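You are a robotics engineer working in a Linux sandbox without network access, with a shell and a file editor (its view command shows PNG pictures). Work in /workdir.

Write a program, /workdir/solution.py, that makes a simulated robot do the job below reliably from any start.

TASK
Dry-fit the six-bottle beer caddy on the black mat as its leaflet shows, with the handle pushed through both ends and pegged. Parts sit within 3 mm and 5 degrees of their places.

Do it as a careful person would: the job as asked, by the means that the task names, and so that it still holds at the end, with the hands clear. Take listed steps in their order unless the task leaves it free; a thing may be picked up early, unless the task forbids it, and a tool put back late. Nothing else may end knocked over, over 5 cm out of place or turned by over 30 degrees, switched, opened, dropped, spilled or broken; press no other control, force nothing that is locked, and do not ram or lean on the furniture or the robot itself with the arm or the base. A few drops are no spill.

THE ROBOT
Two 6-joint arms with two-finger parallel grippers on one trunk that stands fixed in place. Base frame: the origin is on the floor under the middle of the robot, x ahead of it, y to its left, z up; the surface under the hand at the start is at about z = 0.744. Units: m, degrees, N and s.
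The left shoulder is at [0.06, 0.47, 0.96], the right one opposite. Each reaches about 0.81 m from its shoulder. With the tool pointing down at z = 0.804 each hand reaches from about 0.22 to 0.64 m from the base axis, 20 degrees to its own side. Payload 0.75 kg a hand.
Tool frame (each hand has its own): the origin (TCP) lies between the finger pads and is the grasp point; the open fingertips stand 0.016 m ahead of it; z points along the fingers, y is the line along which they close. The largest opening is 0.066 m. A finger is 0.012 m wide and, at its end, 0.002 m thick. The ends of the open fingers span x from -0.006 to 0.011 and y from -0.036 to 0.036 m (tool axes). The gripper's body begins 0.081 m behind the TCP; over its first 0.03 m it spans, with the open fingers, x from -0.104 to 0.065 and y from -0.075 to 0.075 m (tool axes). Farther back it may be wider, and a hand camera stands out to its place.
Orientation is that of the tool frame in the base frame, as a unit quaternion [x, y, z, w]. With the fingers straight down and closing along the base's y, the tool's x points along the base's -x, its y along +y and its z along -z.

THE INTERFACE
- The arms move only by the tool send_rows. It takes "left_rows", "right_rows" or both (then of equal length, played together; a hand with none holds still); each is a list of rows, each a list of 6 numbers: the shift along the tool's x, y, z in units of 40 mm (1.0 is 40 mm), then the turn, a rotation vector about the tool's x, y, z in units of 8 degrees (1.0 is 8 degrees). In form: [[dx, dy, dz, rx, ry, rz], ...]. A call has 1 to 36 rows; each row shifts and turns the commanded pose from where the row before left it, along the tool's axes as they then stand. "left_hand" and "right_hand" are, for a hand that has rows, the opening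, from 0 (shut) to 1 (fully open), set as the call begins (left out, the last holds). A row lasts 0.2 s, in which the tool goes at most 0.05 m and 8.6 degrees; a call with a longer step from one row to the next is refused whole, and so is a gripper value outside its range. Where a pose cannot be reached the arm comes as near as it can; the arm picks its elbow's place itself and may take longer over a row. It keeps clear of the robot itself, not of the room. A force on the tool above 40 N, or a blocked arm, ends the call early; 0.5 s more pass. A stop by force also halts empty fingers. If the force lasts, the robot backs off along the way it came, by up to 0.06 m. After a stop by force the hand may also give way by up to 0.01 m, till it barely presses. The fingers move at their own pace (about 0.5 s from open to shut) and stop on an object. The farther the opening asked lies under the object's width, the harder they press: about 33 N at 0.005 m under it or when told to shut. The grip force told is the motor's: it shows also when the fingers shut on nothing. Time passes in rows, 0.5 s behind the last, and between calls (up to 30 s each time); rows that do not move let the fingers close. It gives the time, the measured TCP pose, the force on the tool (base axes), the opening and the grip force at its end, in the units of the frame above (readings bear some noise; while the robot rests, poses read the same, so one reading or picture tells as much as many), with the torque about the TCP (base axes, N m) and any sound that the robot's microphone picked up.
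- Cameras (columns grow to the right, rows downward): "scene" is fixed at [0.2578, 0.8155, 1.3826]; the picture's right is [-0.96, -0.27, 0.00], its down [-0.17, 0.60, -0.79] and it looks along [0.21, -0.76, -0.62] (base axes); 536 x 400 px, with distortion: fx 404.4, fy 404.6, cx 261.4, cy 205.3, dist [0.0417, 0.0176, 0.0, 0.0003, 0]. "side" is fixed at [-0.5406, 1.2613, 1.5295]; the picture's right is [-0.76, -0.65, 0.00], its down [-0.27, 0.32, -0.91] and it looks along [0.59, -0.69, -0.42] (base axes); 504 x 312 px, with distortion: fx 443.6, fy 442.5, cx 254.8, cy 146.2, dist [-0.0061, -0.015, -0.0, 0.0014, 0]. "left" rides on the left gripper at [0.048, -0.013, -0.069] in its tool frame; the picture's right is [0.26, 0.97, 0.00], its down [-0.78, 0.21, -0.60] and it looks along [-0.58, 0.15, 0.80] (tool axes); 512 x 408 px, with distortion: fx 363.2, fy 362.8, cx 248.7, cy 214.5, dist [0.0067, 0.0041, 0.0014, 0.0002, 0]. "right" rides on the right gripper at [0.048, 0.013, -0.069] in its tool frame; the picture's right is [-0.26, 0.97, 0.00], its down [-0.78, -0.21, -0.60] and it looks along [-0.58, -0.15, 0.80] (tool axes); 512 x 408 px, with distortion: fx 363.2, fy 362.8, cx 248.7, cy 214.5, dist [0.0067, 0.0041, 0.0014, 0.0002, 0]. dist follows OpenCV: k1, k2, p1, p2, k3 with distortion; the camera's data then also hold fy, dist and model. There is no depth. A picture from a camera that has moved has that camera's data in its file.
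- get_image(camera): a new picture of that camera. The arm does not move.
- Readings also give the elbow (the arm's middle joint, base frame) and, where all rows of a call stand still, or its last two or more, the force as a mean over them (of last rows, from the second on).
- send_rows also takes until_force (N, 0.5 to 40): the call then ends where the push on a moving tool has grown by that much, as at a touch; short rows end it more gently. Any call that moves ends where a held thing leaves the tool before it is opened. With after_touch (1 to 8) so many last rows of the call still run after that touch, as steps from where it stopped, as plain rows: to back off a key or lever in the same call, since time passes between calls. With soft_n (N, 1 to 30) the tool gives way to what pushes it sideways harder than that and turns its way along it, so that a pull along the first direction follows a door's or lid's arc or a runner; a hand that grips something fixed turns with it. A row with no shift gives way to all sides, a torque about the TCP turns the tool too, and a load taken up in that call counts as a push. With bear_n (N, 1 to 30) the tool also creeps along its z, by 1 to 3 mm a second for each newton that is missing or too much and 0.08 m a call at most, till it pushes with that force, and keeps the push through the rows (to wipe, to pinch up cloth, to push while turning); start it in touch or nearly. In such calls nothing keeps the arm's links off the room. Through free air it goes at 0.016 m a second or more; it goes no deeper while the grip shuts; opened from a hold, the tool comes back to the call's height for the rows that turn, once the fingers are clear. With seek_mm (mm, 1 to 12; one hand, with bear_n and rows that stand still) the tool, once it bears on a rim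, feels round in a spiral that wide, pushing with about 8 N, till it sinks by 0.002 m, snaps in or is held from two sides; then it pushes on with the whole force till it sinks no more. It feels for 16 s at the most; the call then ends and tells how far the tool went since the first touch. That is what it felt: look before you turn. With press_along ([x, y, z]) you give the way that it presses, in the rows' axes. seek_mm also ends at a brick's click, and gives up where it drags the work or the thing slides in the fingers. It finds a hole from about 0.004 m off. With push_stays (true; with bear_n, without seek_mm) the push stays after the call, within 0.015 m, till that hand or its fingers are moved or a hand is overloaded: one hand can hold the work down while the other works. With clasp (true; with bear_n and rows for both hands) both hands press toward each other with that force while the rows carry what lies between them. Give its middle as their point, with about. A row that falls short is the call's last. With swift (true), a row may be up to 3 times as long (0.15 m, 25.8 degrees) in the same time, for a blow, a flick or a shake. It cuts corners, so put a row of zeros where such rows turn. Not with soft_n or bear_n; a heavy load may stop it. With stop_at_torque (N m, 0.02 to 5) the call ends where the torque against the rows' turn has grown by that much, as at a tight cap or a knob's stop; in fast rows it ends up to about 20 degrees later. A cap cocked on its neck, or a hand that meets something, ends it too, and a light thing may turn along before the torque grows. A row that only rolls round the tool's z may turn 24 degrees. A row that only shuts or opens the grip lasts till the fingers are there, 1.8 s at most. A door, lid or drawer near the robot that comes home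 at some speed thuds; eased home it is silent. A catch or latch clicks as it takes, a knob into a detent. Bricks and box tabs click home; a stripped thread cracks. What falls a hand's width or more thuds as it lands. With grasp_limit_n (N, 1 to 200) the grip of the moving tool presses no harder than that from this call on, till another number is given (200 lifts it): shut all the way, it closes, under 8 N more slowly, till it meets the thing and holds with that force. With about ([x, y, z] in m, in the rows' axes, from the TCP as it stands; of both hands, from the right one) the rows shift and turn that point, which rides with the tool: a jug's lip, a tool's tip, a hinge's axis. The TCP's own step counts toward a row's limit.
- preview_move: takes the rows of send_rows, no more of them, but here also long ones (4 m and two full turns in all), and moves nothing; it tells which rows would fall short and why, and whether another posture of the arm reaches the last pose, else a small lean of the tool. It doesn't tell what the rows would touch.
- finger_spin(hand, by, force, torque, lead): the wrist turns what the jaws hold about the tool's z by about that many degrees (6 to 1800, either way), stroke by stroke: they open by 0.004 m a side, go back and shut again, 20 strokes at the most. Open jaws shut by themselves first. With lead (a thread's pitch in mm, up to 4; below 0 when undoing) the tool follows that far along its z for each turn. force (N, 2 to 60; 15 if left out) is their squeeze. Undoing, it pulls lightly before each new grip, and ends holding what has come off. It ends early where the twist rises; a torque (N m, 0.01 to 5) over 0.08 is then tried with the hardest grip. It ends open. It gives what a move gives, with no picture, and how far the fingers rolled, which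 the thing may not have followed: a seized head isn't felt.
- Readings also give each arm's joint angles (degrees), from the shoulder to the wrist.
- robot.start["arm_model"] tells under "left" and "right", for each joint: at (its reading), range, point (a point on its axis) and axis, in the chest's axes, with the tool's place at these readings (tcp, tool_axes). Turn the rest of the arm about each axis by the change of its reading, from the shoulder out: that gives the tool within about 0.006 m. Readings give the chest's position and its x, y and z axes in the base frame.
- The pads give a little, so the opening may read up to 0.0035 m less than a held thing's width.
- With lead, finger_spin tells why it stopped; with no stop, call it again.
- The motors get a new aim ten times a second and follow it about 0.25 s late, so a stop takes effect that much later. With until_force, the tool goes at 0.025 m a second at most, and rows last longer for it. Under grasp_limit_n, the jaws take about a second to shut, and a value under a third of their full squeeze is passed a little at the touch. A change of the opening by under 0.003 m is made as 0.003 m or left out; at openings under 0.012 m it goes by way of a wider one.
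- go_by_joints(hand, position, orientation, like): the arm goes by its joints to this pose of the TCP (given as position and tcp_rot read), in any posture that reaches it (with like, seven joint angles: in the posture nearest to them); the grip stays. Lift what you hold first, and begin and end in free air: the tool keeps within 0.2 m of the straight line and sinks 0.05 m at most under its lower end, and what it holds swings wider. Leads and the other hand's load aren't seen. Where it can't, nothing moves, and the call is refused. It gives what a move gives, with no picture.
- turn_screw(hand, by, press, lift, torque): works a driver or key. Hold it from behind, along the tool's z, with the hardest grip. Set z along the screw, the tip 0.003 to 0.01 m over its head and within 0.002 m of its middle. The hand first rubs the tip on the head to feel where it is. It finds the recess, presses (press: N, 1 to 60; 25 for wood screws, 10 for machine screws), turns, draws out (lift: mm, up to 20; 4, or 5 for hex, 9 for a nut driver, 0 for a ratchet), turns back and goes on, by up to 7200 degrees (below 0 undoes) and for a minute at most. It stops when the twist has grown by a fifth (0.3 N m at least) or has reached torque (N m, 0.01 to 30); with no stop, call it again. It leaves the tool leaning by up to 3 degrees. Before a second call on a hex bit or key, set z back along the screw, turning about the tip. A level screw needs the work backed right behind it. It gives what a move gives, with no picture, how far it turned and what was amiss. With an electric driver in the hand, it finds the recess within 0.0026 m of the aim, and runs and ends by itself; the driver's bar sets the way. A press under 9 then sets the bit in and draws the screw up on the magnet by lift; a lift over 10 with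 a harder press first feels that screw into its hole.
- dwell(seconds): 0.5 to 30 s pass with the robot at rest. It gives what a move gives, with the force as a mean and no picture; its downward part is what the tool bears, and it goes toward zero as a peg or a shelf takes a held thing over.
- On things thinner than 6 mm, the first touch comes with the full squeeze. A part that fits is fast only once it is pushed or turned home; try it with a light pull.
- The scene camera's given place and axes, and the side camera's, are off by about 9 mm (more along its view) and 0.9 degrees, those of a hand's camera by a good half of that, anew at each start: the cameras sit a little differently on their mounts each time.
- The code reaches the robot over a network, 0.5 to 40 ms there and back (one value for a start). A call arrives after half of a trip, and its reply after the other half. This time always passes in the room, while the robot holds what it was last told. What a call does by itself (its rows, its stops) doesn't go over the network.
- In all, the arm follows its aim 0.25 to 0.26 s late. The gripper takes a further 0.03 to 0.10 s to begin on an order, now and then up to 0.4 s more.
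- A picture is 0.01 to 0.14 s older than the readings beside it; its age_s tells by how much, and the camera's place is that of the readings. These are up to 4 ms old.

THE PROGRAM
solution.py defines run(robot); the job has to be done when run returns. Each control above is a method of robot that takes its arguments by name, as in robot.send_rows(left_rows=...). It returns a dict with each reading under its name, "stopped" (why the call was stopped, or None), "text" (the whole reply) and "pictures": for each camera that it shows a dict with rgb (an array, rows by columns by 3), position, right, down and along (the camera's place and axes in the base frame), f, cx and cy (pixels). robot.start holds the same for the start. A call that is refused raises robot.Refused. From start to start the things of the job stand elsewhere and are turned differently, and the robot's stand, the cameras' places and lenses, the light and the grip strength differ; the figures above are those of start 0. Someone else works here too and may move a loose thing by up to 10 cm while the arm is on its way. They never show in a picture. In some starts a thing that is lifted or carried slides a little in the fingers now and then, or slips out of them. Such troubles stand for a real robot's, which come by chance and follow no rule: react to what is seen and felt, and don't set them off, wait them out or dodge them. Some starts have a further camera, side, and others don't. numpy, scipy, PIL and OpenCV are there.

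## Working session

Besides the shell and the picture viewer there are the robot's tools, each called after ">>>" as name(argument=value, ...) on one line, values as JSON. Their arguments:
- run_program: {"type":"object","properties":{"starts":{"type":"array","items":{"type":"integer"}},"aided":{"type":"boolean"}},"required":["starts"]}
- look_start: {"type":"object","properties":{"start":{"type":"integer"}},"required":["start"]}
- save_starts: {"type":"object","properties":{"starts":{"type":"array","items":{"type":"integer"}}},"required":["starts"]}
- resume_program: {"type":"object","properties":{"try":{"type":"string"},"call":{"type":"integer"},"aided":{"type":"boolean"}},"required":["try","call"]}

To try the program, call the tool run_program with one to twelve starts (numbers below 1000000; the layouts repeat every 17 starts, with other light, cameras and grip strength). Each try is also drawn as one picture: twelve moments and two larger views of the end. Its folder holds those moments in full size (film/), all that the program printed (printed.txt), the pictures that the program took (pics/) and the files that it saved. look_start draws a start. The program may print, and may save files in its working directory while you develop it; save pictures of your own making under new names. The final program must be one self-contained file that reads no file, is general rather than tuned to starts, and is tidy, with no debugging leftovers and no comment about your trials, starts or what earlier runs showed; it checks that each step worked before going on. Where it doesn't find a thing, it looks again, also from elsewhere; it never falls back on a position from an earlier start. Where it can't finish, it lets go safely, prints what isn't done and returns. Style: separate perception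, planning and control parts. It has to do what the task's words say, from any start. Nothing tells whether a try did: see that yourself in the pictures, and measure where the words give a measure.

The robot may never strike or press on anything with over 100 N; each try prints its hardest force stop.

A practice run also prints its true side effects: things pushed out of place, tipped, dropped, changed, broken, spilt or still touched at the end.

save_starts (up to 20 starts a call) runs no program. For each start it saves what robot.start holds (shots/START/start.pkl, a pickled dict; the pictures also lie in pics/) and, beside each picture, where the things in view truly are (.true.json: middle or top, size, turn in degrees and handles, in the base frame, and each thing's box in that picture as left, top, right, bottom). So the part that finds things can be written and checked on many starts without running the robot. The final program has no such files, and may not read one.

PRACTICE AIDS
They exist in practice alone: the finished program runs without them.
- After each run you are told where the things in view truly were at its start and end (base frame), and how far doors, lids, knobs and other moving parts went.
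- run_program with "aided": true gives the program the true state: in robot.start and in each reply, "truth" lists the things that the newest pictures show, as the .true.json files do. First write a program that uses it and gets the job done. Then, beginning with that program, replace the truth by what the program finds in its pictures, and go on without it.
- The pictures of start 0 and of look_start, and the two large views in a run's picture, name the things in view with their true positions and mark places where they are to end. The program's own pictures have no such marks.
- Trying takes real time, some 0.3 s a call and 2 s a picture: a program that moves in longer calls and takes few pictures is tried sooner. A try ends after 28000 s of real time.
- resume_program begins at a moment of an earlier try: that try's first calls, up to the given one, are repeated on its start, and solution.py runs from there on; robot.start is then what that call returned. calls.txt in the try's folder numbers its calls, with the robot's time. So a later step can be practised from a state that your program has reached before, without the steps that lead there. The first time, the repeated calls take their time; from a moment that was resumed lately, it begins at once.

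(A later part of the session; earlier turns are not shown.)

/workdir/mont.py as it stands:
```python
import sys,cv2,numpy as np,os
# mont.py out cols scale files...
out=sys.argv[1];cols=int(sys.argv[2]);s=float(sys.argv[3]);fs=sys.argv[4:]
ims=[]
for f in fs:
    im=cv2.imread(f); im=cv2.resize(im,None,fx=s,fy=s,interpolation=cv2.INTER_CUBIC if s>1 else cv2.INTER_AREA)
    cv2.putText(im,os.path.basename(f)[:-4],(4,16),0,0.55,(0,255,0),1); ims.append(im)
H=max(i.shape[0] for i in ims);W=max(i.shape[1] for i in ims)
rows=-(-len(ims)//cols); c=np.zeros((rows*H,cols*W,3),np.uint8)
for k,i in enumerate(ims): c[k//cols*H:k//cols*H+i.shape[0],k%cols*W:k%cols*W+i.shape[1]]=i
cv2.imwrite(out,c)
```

>>> run_program(starts=[252,253,254,255,256,257,258,259,260,261])

```text
start 252: the program ran to its end; ended at 1714 s after 929 calls; force stops 0; side effects: none; picture: runs/068_start252/film.png
truly, at the start (base frame, m): caddy floor middle [0.552, 0.098, 0.751], turned -90.0 degrees; end panel middle [0.505, -0.232, 0.874], turned 0.0 degrees; pale slat middle [0.48, 0.547, 0.748], turned -155.0 degrees; red slat middle [0.419, 0.326, 0.763], turned 0.0 degrees; pale slat middle [0.419, 0.411, 0.763], turned 0.0 degrees; top rail middle [0.35, 0.098, 0.757], turned -90.0 degrees; short divider middle [0.505, -0.107, 0.781], turned 0.0 degrees; handle peg middle [0.408, 0.254, 0.766], turned -37.0 degrees; end panel middle [0.505, -0.296, 0.874], turned 0.0 degrees; pale slat middle [0.419, 0.452, 0.763], turned 0.0 degrees; red slat middle [0.419, 0.285, 0.763], turned 0.0 degrees; pale slat middle [0.419, 0.369, 0.763], turned 0.0 degrees; top rail middle [0.412, 0.098, 0.757], turned -90.0 degrees; short divider middle [0.505, -0.167, 0.781], turned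 0.0 degrees; handle peg middle [0.331, 0.527, 0.766], turned 52.0 degrees; long divider middle [0.335, -0.193, 0.786], turned -90.0 degrees
truly, at the end (base frame, m): caddy floor middle [0.55, 0.098, 0.751], turned -87.0 degrees; end panel middle [0.555, -0.014, 0.872], turned 3.0 degrees; pale slat middle [0.474, 0.095, 0.837], turned -87.0 degrees; red slat middle [0.474, 0.095, 0.811], turned -87.0 degrees; pale slat middle [0.474, 0.095, 0.785], turned -87.0 degrees; top rail middle [0.466, 0.094, 0.855], turned -87.0 degrees; short divider middle [0.552, 0.062, 0.795], turned -177.0 degrees; handle peg middle [0.544, 0.225, 0.984], turned -134.0 degrees; end panel middle [0.545, 0.21, 0.872], turned -177.0 degrees; pale slat middle [0.626, 0.102, 0.837], turned 93.0 degrees; red slat middle [0.626, 0.102, 0.811], turned -87.0 degrees; pale slat middle [0.626, 0.101, 0.785], turned -87.0 degrees; top rail middle [0.635, 0.102, 0.855], turned -87.0 degrees; short divider middle [0.549, 0.134, 0.795], turned -177.0 degrees; handle peg middle [0.556, -0.028, 0.984], turned -135.0 degrees; long divider middle [0.55, 0.098, 0.792], turned -87.0 degrees
Trouble: the top rail does not go in
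Trouble: the handle slipped out of the left hand
The caddy is assembled.

start 253: the program ran to its end; ended at 1228 s after 658 calls; force stops 0; side effects: none; picture: runs/068_start253/film.png
truly, at the start (base frame, m): caddy floor middle [0.552, -0.002, 0.751], turned -90.0 degrees; end panel middle [0.505, -0.332, 0.874], turned 0.0 degrees; pale slat middle [0.475, 0.446, 0.748], turned 17.0 degrees; red slat middle [0.419, 0.226, 0.763], turned 0.0 degrees; pale slat middle [0.419, 0.311, 0.763], turned 0.0 degrees; top rail middle [0.35, -0.002, 0.757], turned -90.0 degrees; short divider middle [0.505, -0.207, 0.781], turned 0.0 degrees; handle peg middle [0.34, 0.15, 0.766], turned -91.0 degrees; end panel middle [0.505, -0.396, 0.874], turned 0.0 degrees; pale slat middle [0.419, 0.353, 0.763], turned 0.0 degrees; red slat middle [0.419, 0.185, 0.763], turned 0.0 degrees; pale slat middle [0.419, 0.269, 0.763], turned 0.0 degrees; top rail middle [0.412, -0.002, 0.757], turned -90.0 degrees; short divider middle [0.505, -0.267, 0.781], turned 0.0 degrees; handle peg middle [0.665, 0.269, 0.766], turned 9.0 degrees; long divider middle [0.335, -0.293, 0.786], turned -90.0 degrees
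truly, at the end (base frame, m): caddy floor middle [0.552, -0.003, 0.751], turned -94.0 degrees; end panel middle [0.544, -0.114, 0.872], turned -4.0 degrees; pale slat middle [0.476, 0.003, 0.837], turned 86.0 degrees; red slat middle [0.476, 0.003, 0.811], turned 86.0 degrees; pale slat middle [0.476, 0.003, 0.785], turned 86.0 degrees; top rail middle [0.468, 0.004, 0.855], turned -94.0 degrees; short divider middle [0.549, -0.038, 0.795], turned -4.0 degrees; handle peg middle [0.543, -0.129, 0.984], turned -104.0 degrees; end panel middle [0.56, 0.109, 0.872], turned 176.0 degrees; pale slat middle [0.628, -0.007, 0.837], turned -94.0 degrees; red slat middle [0.627, -0.007, 0.811], turned 86.0 degrees; pale slat middle [0.627, -0.007, 0.785], turned 86.0 degrees; top rail middle [0.636, -0.008, 0.855], turned -94.0 degrees; short divider middle [0.555, 0.034, 0.795], turned 176.0 degrees; handle peg middle [0.561, 0.124, 0.984], turned -15.0 degrees; long divider middle [0.552, -0.002, 0.792], turned 86.0 degrees
Trouble: the pale slat is not where it was
The caddy is assembled.

start 254: the program ran to its end; ended at 1327 s after 689 calls; force stops 0; side effects: none; picture: runs/068_start254/film.png
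truly, at the start (base frame, m): caddy floor middle [0.552, -0.002, 0.751], turned -90.0 degrees; end panel middle [0.505, -0.332, 0.874], turned 0.0 degrees; pale slat middle [0.419, 0.395, 0.763], turned 0.0 degrees; red slat middle [0.419, 0.226, 0.763], turned 0.0 degrees; pale slat middle [0.419, 0.311, 0.763], turned 0.0 degrees; top rail middle [0.35, -0.002, 0.757], turned -90.0 degrees; short divider middle [0.505, -0.207, 0.781], turned 0.0 degrees; handle peg middle [0.571, 0.341, 0.77], turned 0.0 degrees; end panel middle [0.505, -0.396, 0.874], turned 0.0 degrees; pale slat middle [0.419, 0.353, 0.763], turned 0.0 degrees; red slat middle [0.419, 0.185, 0.763], turned 0.0 degrees; pale slat middle [0.419, 0.269, 0.763], turned 0.0 degrees; top rail middle [0.412, -0.002, 0.757], turned -90.0 degrees; short divider middle [0.505, -0.267, 0.781], turned 0.0 degrees; handle peg middle [0.653, 0.21, 0.766], turned 96.0 degrees; long divider middle [0.335, -0.293, 0.786], turned -90.0 degrees
truly, at the end (base frame, m): caddy floor middle [0.552, -0.003, 0.751], turned -94.0 degrees; end panel middle [0.545, -0.115, 0.872], turned -4.0 degrees; pale slat middle [0.477, 0.002, 0.837], turned 86.0 degrees; red slat middle [0.476, 0.002, 0.811], turned 86.0 degrees; pale slat middle [0.476, 0.002, 0.785], turned 86.0 degrees; top rail middle [0.468, 0.003, 0.855], turned -94.0 degrees; short divider middle [0.551, -0.039, 0.795], turned -3.0 degrees; handle peg middle [0.545, -0.129, 0.984], turned -64.0 degrees; end panel middle [0.559, 0.109, 0.872], turned 176.0 degrees; pale slat middle [0.628, -0.008, 0.837], turned 86.0 degrees; red slat middle [0.628, -0.008, 0.811], turned 86.0 degrees; pale slat middle [0.628, -0.008, 0.785], turned 86.0 degrees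; top rail middle [0.637, -0.008, 0.855], turned -94.0 degrees; short divider middle [0.555, 0.033, 0.795], turned 176.0 degrees; handle peg middle [0.56, 0.124, 0.984], turned 40.0 degrees; long divider middle [0.553, -0.003, 0.792], turned -94.0 degrees
The caddy is assembled.

start 255: the program ran to its end; ended at 1355 s after 750 calls; force stops 0; side effects: none; picture: runs/068_start255/film.png
truly, at the start (base frame, m): caddy floor middle [0.552, -0.002, 0.751], turned -90.0 degrees; end panel middle [0.505, -0.332, 0.874], turned 0.0 degrees; pale slat middle [0.419, 0.395, 0.763], turned 0.0 degrees; red slat middle [0.419, 0.226, 0.763], turned 0.0 degrees; pale slat middle [0.419, 0.311, 0.763], turned 0.0 degrees; top rail middle [0.35, -0.002, 0.757], turned -90.0 degrees; short divider middle [0.505, -0.207, 0.781], turned 0.0 degrees; handle peg middle [0.581, 0.373, 0.77], turned -92.0 degrees; end panel middle [0.505, -0.396, 0.874], turned 0.0 degrees; pale slat middle [0.413, 0.436, 0.753], turned -4.0 degrees; red slat middle [0.419, 0.185, 0.763], turned 0.0 degrees; pale slat middle [0.419, 0.269, 0.763], turned 0.0 degrees; top rail middle [0.412, -0.002, 0.757], turned -90.0 degrees; short divider middle [0.505, -0.267, 0.781], turned 0.0 degrees; handle peg middle [0.586, 0.175, 0.77], turned 101.0 degrees; long divider middle [0.335, -0.293, 0.786], turned -90.0 degrees
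truly, at the end (base frame, m): caddy floor middle [0.551, -0.003, 0.751], turned -94.0 degrees; end panel middle [0.543, -0.115, 0.872], turned -4.0 degrees; pale slat middle [0.475, 0.003, 0.837], turned 86.0 degrees; red slat middle [0.475, 0.003, 0.811], turned 86.0 degrees; pale slat middle [0.475, 0.002, 0.785], turned 86.0 degrees; top rail middle [0.467, 0.003, 0.855], turned -94.0 degrees; short divider middle [0.548, -0.038, 0.795], turned -4.0 degrees; handle peg middle [0.541, -0.13, 0.984], turned -169.0 degrees; end panel middle [0.559, 0.109, 0.872], turned 176.0 degrees; pale slat middle [0.627, -0.008, 0.837], turned -94.0 degrees; red slat middle [0.627, -0.008, 0.811], turned 86.0 degrees; pale slat middle [0.627, -0.008, 0.785], turned -94.0 degrees; top rail middle [0.635, -0.009, 0.855], turned -94.0 degrees; short divider middle [0.553, 0.033, 0.795], turned -4.0 degrees; handle peg middle [0.559, 0.123, 0.984], turned 87.0 degrees; long divider middle [0.55, -0.002, 0.792], turned 86.0 degrees
Not done: one peg sits 0.7 mm and 7.0 degrees off

start 256: the program ran to its end; ended at 1362 s after 719 calls; force stops 0; side effects: none; picture: runs/068_start256/film.png
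truly, at the start (base frame, m): caddy floor middle [0.552, -0.002, 0.751], turned -90.0 degrees; end panel middle [0.505, -0.332, 0.874], turned 0.0 degrees; pale slat middle [0.419, 0.395, 0.763], turned 0.0 degrees; red slat middle [0.419, 0.226, 0.763], turned 0.0 degrees; pale slat middle [0.419, 0.311, 0.763], turned 0.0 degrees; top rail middle [0.354, -0.009, 0.757], turned -90.0 degrees; short divider middle [0.505, -0.207, 0.781], turned 0.0 degrees; handle peg middle [0.552, 0.271, 0.77], turned 124.0 degrees; end panel middle [0.505, -0.396, 0.874], turned 0.0 degrees; pale slat middle [0.419, 0.353, 0.763], turned 0.0 degrees; red slat middle [0.419, 0.185, 0.763], turned 0.0 degrees; pale slat middle [0.647, 0.291, 0.753], turned -90.0 degrees; top rail middle [0.412, -0.002, 0.757], turned -90.0 degrees; short divider middle [0.505, -0.267, 0.781], turned 0.0 degrees; handle peg middle [0.576, 0.362, 0.77], turned -61.0 degrees; long divider middle [0.335, -0.293, 0.786], turned -90.0 degrees
truly, at the end (base frame, m): caddy floor middle [0.551, -0.002, 0.751], turned -94.0 degrees; end panel middle [0.543, -0.114, 0.872], turned -4.0 degrees; pale slat middle [0.475, 0.003, 0.837], turned 86.0 degrees; red slat middle [0.475, 0.003, 0.811], turned 86.0 degrees; pale slat middle [0.475, 0.003, 0.785], turned 86.0 degrees; top rail middle [0.467, 0.004, 0.855], turned -94.0 degrees; short divider middle [0.549, -0.038, 0.795], turned -4.0 degrees; handle peg middle [0.542, -0.128, 0.984], turned -150.0 degrees; end panel middle [0.558, 0.11, 0.872], turned 176.0 degrees; pale slat middle [0.627, -0.007, 0.837], turned 86.0 degrees; red slat middle [0.627, -0.007, 0.811], turned 86.0 degrees; pale slat middle [0.627, -0.008, 0.785], turned -94.0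 degrees; top rail middle [0.635, -0.008, 0.855], turned -94.0 degrees; short divider middle [0.554, 0.033, 0.795], turned 177.0 degrees; handle peg middle [0.559, 0.126, 0.984], turned 178.0 degrees; long divider middle [0.551, -0.002, 0.792], turned 86.0 degrees
Trouble: the pale slat cannot be fitted as it is now held
Trouble: the red slat slipped out of the left hand
Trouble: the peg cannot be fitted as it is now held
The caddy is assembled.

start 257: the program ran to its end; ended at 1642 s after 832 calls; force stops 0; side effects: none; picture: runs/068_start257/film.png
truly, at the start (base frame, m): caddy floor middle [0.552, -0.002, 0.751], turned -90.0 degrees; end panel middle [0.505, -0.332, 0.874], turned 0.0 degrees; pale slat middle [0.419, 0.395, 0.763], turned 0.0 degrees; red slat middle [0.419, 0.226, 0.763], turned 0.0 degrees; pale slat middle [0.419, 0.311, 0.763], turned 0.0 degrees; top rail middle [0.35, -0.002, 0.757], turned -90.0 degrees; short divider middle [0.505, -0.207, 0.781], turned 0.0 degrees; handle peg middle [0.466, 0.426, 0.766], turned 120.0 degrees; end panel middle [0.505, -0.396, 0.874], turned 0.0 degrees; pale slat middle [0.419, 0.353, 0.763], turned 0.0 degrees; red slat middle [0.419, 0.185, 0.763], turned 0.0 degrees; pale slat middle [0.419, 0.269, 0.763], turned 0.0 degrees; top rail middle [0.413, -0.002, 0.757], turned -88.0 degrees; short divider middle [0.505, -0.267, 0.781], turned 0.0 degrees; handle peg middle [0.676, 0.163, 0.766], turned -28.0 degrees; long divider middle [0.335, -0.293, 0.786], turned -90.0 degrees
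truly, at the end (base frame, m): caddy floor middle [0.551, -0.003, 0.751], turned -94.0 degrees; end panel middle [0.544, -0.114, 0.872], turned -4.0 degrees; pale slat middle [0.475, 0.003, 0.837], turned -94.0 degrees; red slat middle [0.476, 0.003, 0.811], turned 86.0 degrees; pale slat middle [0.476, 0.002, 0.785], turned 86.0 degrees; top rail middle [0.467, 0.003, 0.855], turned -94.0 degrees; short divider middle [0.548, -0.038, 0.795], turned -4.0 degrees; handle peg middle [0.543, -0.129, 0.984], turned 1.0 degrees; end panel middle [0.559, 0.109, 0.872], turned 176.0 degrees; pale slat middle [0.627, -0.008, 0.837], turned 86.0 degrees; red slat middle [0.627, -0.007, 0.811], turned 86.0 degrees; pale slat middle [0.627, -0.007, 0.785], turned 86.0 degrees; top rail middle [0.636, -0.008, 0.855], turned -94.0 degrees; short divider middle [0.553, 0.033, 0.795], turned -4.0 degrees; handle peg middle [0.559, 0.125, 0.984], turned -54.0 degrees; long divider middle [0.551, -0.002, 0.792], turned 86.0 degrees
Trouble: the peg cannot be fitted as it is now held
The caddy is assembled.

start 258: the program ran to its end; ended at 1472 s after 814 calls; force stops 0; side effects: none; picture: runs/068_start258/film.png
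truly, at the start (base frame, m): caddy floor middle [0.545, 0.002, 0.751], turned -89.0 degrees; end panel middle [0.505, -0.332, 0.874], turned 0.0 degrees; pale slat middle [0.419, 0.395, 0.763], turned 0.0 degrees; red slat middle [0.421, 0.227, 0.763], turned 0.0 degrees; pale slat middle [0.419, 0.311, 0.763], turned 0.0 degrees; top rail middle [0.35, -0.002, 0.757], turned -90.0 degrees; short divider middle [0.505, -0.207, 0.781], turned 0.0 degrees; handle peg middle [0.658, 0.246, 0.766], turned 27.0 degrees; end panel middle [0.505, -0.395, 0.874], turned 0.0 degrees; pale slat middle [0.419, 0.353, 0.763], turned 0.0 degrees; red slat middle [0.419, 0.185, 0.763], turned 0.0 degrees; pale slat middle [0.419, 0.269, 0.763], turned 0.0 degrees; top rail middle [0.412, -0.002, 0.757], turned -90.0 degrees; short divider middle [0.505, -0.267, 0.781], turned 0.0 degrees; handle peg middle [0.657, 0.293, 0.766], turned -161.0 degrees; long divider middle [0.335, -0.292, 0.786], turned -90.0 degrees
truly, at the end (base frame, m): caddy floor middle [0.552, -0.004, 0.751], turned -93.0 degrees; end panel middle [0.545, -0.115, 0.872], turned -3.0 degrees; pale slat middle [0.476, 0.002, 0.837], turned 87.0 degrees; red slat middle [0.476, 0.001, 0.811], turned 87.0 degrees; pale slat middle [0.476, 0.001, 0.785], turned 87.0 degrees; top rail middle [0.468, 0.002, 0.855], turned -93.0 degrees; short divider middle [0.549, -0.039, 0.795], turned -4.0 degrees; handle peg middle [0.544, -0.131, 0.984], turned 100.0 degrees; end panel middle [0.558, 0.108, 0.872], turned 177.0 degrees; pale slat middle [0.628, -0.007, 0.837], turned 87.0 degrees; red slat middle [0.628, -0.007, 0.811], turned 87.0 degrees; pale slat middle [0.628, -0.008, 0.785], turned 87.0 degrees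; top rail middle [0.636, -0.008, 0.855], turned -93.0 degrees; short divider middle [0.553, 0.033, 0.795], turned -3.0 degrees; handle peg middle [0.559, 0.124, 0.984], turned -177.0 degrees; long divider middle [0.551, -0.003, 0.792], turned 87.0 degrees
Trouble: the pale slat does not go in
The caddy is assembled.

start 259: the program ran to its end; ended at 1473 s after 770 calls; force stops 0; side effects: none; picture: runs/068_start259/film.png
truly, at the start (base frame, m): caddy floor middle [0.552, -0.002, 0.751], turned -90.0 degrees; end panel middle [0.505, -0.332, 0.874], turned 0.0 degrees; pale slat middle [0.419, 0.395, 0.763], turned 0.0 degrees; red slat middle [0.419, 0.226, 0.763], turned 0.0 degrees; pale slat middle [0.419, 0.311, 0.763], turned 0.0 degrees; top rail middle [0.35, -0.002, 0.757], turned -90.0 degrees; short divider middle [0.505, -0.207, 0.781], turned 0.0 degrees; handle peg middle [0.567, 0.271, 0.772], turned -176.0 degrees; end panel middle [0.505, -0.396, 0.874], turned 0.0 degrees; pale slat middle [0.419, 0.353, 0.763], turned 0.0 degrees; red slat middle [0.419, 0.185, 0.763], turned 0.0 degrees; pale slat middle [0.419, 0.269, 0.763], turned 0.0 degrees; top rail middle [0.412, -0.002, 0.757], turned -90.0 degrees; short divider middle [0.505, -0.267, 0.781], turned 0.0 degrees; handle peg middle [0.59, 0.177, 0.77], turned 119.0 degrees; long divider middle [0.335, -0.293, 0.786], turned -90.0 degrees
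truly, at the end (base frame, m): caddy floor middle [0.551, -0.004, 0.751], turned -94.0 degrees; end panel middle [0.544, -0.116, 0.872], turned -4.0 degrees; pale slat middle [0.476, 0.002, 0.837], turned -94.0 degrees; red slat middle [0.475, 0.002, 0.811], turned 86.0 degrees; pale slat middle [0.475, 0.002, 0.785], turned 86.0 degrees; top rail middle [0.467, 0.002, 0.855], turned -94.0 degrees; short divider middle [0.549, -0.039, 0.795], turned -4.0 degrees; handle peg middle [0.56, 0.122, 0.984], turned -149.0 degrees; end panel middle [0.558, 0.108, 0.872], turned 176.0 degrees; pale slat middle [0.627, -0.008, 0.837], turned 86.0 degrees; red slat middle [0.627, -0.008, 0.811], turned -94.0 degrees; pale slat middle [0.627, -0.008, 0.785], turned 86.0 degrees; top rail middle [0.635, -0.009, 0.855], turned -94.0 degrees; short divider middle [0.554, 0.033, 0.795], turned 176.0 degrees; long divider middle [0.551, -0.003, 0.792], turned 86.0 degrees; handle bar middle [0.551, -0.004, 0.975], turned -94.0 degrees
Trouble: the red slat slipped out of the left hand
Trouble: the handle does not sit in its place
The caddy is assembled.

start 260: the program ran to its end; ended at 1352 s after 718 calls; force stops 0; side effects: none; picture: runs/068_start260/film.png
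truly, at the start (base frame, m): caddy floor middle [0.551, 0.001, 0.751], turned -87.0 degrees; end panel middle [0.505, -0.332, 0.874], turned 0.0 degrees; pale slat middle [0.643, 0.366, 0.753], turned -91.0 degrees; red slat middle [0.419, 0.227, 0.763], turned 0.0 degrees; pale slat middle [0.419, 0.311, 0.763], turned 0.0 degrees; top rail middle [0.35, -0.002, 0.757], turned -90.0 degrees; short divider middle [0.505, -0.207, 0.781], turned 0.0 degrees; handle peg middle [0.569, 0.306, 0.77], turned -54.0 degrees; end panel middle [0.505, -0.395, 0.874], turned 0.0 degrees; pale slat middle [0.419, 0.353, 0.763], turned 0.0 degrees; red slat middle [0.419, 0.185, 0.763], turned 0.0 degrees; pale slat middle [0.419, 0.269, 0.763], turned 0.0 degrees; top rail middle [0.412, -0.002, 0.757], turned -90.0 degrees; short divider middle [0.505, -0.267, 0.781], turned 0.0 degrees; handle peg middle [0.545, 0.386, 0.77], turned -36.0 degrees; long divider middle [0.335, -0.292, 0.786], turned -90.0 degrees
truly, at the end (base frame, m): caddy floor middle [0.55, -0.003, 0.751], turned -94.0 degrees; end panel middle [0.543, -0.115, 0.872], turned -4.0 degrees; pale slat middle [0.474, 0.002, 0.837], turned -94.0 degrees; red slat middle [0.474, 0.002, 0.811], turned 86.0 degrees; pale slat middle [0.474, 0.002, 0.785], turned 86.0 degrees; top rail middle [0.466, 0.002, 0.855], turned -94.0 degrees; short divider middle [0.549, -0.039, 0.795], turned -4.0 degrees; handle peg middle [0.557, 0.123, 0.984], turned -33.0 degrees; end panel middle [0.557, 0.109, 0.872], turned 176.0 degrees; pale slat middle [0.626, -0.007, 0.837], turned 86.0 degrees; red slat middle [0.626, -0.008, 0.811], turned 86.0 degrees; pale slat middle [0.626, -0.008, 0.785], turned 86.0 degrees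; top rail middle [0.635, -0.008, 0.855], turned -94.0 degrees; short divider middle [0.553, 0.033, 0.795], turned 177.0 degrees; handle peg middle [0.543, -0.131, 0.984], turned -128.0 degrees; long divider middle [0.551, -0.003, 0.792], turned 86.0 degrees
Not done: one peg sits 1.7 mm and 8.5 degrees off

start 261: the program ran to its end; ended at 1504 s after 736 calls; force stops 0; side effects: none; picture: runs/068_start261/film.png
truly, at the start (base frame, m): caddy floor middle [0.552, -0.002, 0.751], turned -90.0 degrees; end panel middle [0.505, -0.332, 0.874], turned 0.0 degrees; pale slat middle [0.419, 0.395, 0.763], turned 0.0 degrees; red slat middle [0.419, 0.226, 0.763], turned 0.0 degrees; pale slat middle [0.4, 0.437, 0.753], turned 172.0 degrees; top rail middle [0.35, -0.002, 0.757], turned -90.0 degrees; short divider middle [0.505, -0.207, 0.781], turned 0.0 degrees; handle peg middle [0.627, 0.246, 0.766], turned 103.0 degrees; end panel middle [0.505, -0.396, 0.874], turned 0.0 degrees; pale slat middle [0.419, 0.353, 0.763], turned 0.0 degrees; red slat middle [0.419, 0.185, 0.763], turned 0.0 degrees; pale slat middle [0.419, 0.269, 0.763], turned 0.0 degrees; top rail middle [0.412, -0.002, 0.757], turned -90.0 degrees; short divider middle [0.505, -0.267, 0.781], turned 0.0 degrees; handle peg middle [0.567, 0.216, 0.772], turned -151.0 degrees; long divider middle [0.335, -0.293, 0.786], turned -90.0 degrees
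truly, at the end (base frame, m): caddy floor middle [0.551, -0.003, 0.751], turned -94.0 degrees; end panel middle [0.544, -0.115, 0.872], turned -4.0 degrees; pale slat middle [0.475, 0.003, 0.837], turned 86.0 degrees; red slat middle [0.475, 0.003, 0.811], turned 86.0 degrees; pale slat middle [0.476, 0.002, 0.785], turned 86.0 degrees; top rail middle [0.467, 0.003, 0.855], turned -94.0 degrees; short divider middle [0.549, -0.039, 0.795], turned -4.0 degrees; handle peg middle [0.542, -0.129, 0.984], turned -151.0 degrees; end panel middle [0.559, 0.109, 0.872], turned 176.0 degrees; pale slat middle [0.627, -0.008, 0.837], turned -94.0 degrees; red slat middle [0.627, -0.008, 0.811], turned 86.0 degrees; pale slat middle [0.627, -0.008, 0.785], turned 86.0 degrees; top rail middle [0.635, -0.009, 0.855], turned -94.0 degrees; short divider middle [0.555, 0.033, 0.795], turned -4.0 degrees; handle peg middle [0.56, 0.124, 0.984], turned -135.0 degrees; long divider middle [0.552, -0.003, 0.792], turned -94.0 degrees
Trouble: the peg cannot be fitted as it is now held
The caddy is assembled.
```

```bash
cd /workdir; ls runs/068_start260 runs/068_start260/film; ls runs/068_start260/pics | tail -8; tail -12 runs/068_start260/calls.txt | cut -c1-160
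```

```text
runs/068_start260:
calls.txt
film
film.png
pics
printed.txt
solution.py

runs/068_start260/film:
00_0s.png
01_50s.png
02_92s.png
03_144s.png
04_208s.png
05_311s.png
06_439s.png
07_604s.png
08_794s.png
09_983s.png
10_1152s.png
11_1352s.png
765_right.json
765_right.png
768_right.json
768_right.png
772_left.json
772_left.png
774_right.json
774_right.png
707 1330.5 s get_image
708 1332.1 s send_rows
709 1334.2 s send_rows
710 1334.3 s get_image
711 1339.4 s send_rows
712 1340.1 s go_by_joints
713 1343.7 s send_rows
714 1343.7 s get_image
715 1346.9 s send_rows
716 1346.9 s get_image
717 1349.6 s send_rows
718 1351.7 s send_rows
```

View /workdir/runs/068_start260/film.png

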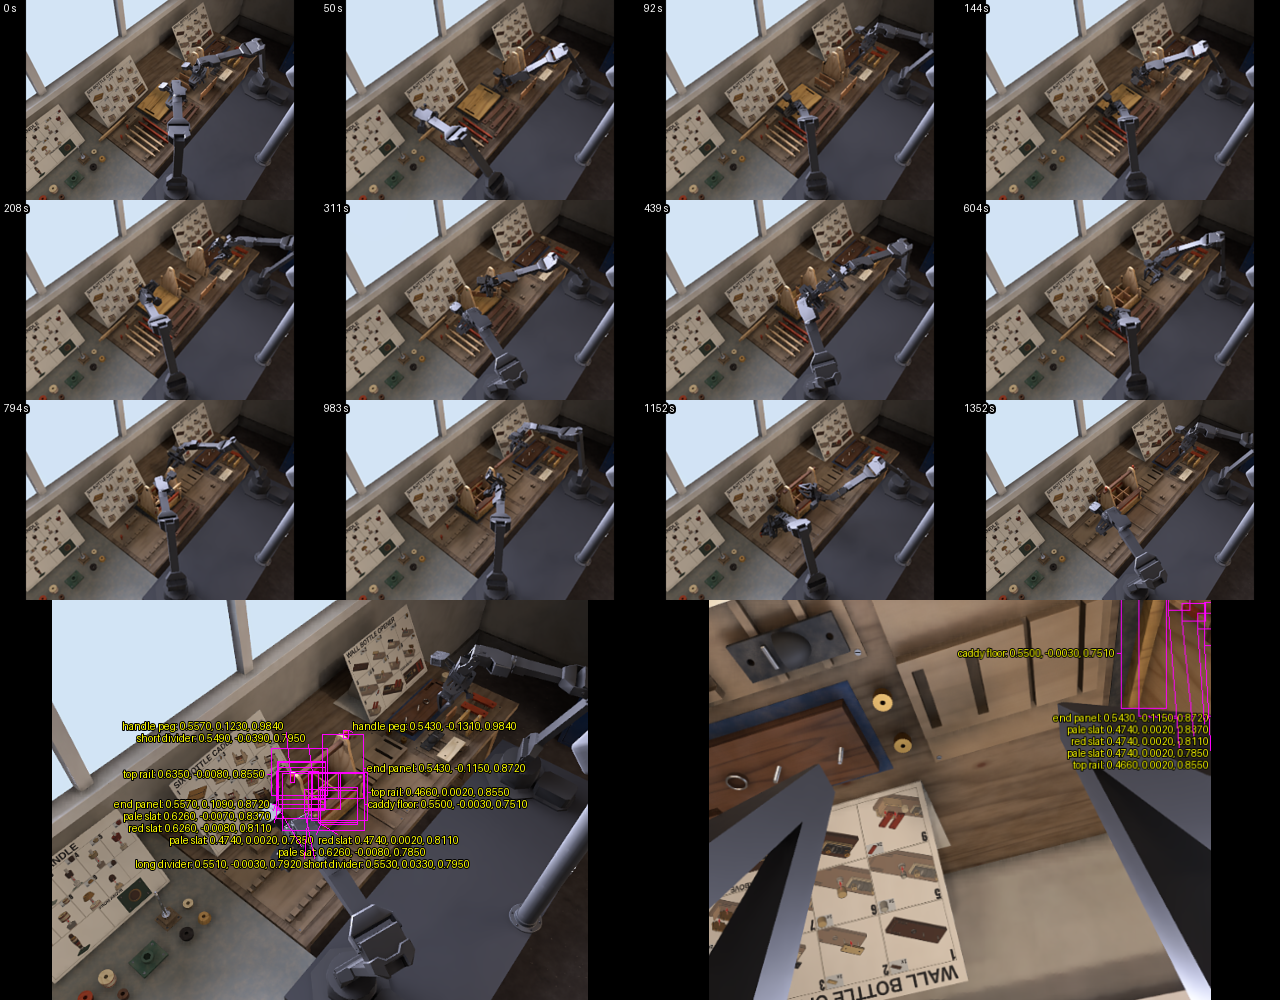

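```bash
cd /workdir; for r in 260 255; do ls runs/068_start$r/pics/*.png | tail -12 | tr '\n' ' '; echo; done; python3 mont.py v/p260.png 4 0.8 $(ls runs/068_start260/pics/*.png | tail -12); python3 mont.py v/p255.png 4 0.8 $(ls runs/068_start255/pics/*.png | tail -12)
```

```text
runs/068_start260/pics/739_left.png runs/068_start260/pics/746_right.png runs/068_start260/pics/748_right.png runs/068_start260/pics/749_left.png runs/068_start260/pics/754_right.png runs/068_start260/pics/757_right.png runs/068_start260/pics/760_right.png runs/068_start260/pics/763_right.png runs/068_start260/pics/765_right.png runs/068_start260/pics/768_right.png runs/068_start260/pics/772_left.png runs/068_start260/pics/774_right.png 
runs/068_start255/pics/776_right.png runs/068_start255/pics/779_right.png runs/068_start255/pics/782_left.png runs/068_start255/pics/783_right.png runs/068_start255/pics/786_right.png runs/068_start255/pics/788_right.png runs/068_start255/pics/793_left.png runs/068_start255/pics/795_left.png runs/068_start255/pics/797_left.png runs/068_start255/pics/800_left.png runs/068_start255/pics/801_left.png runs/068_start255/pics/805_right.png 
```

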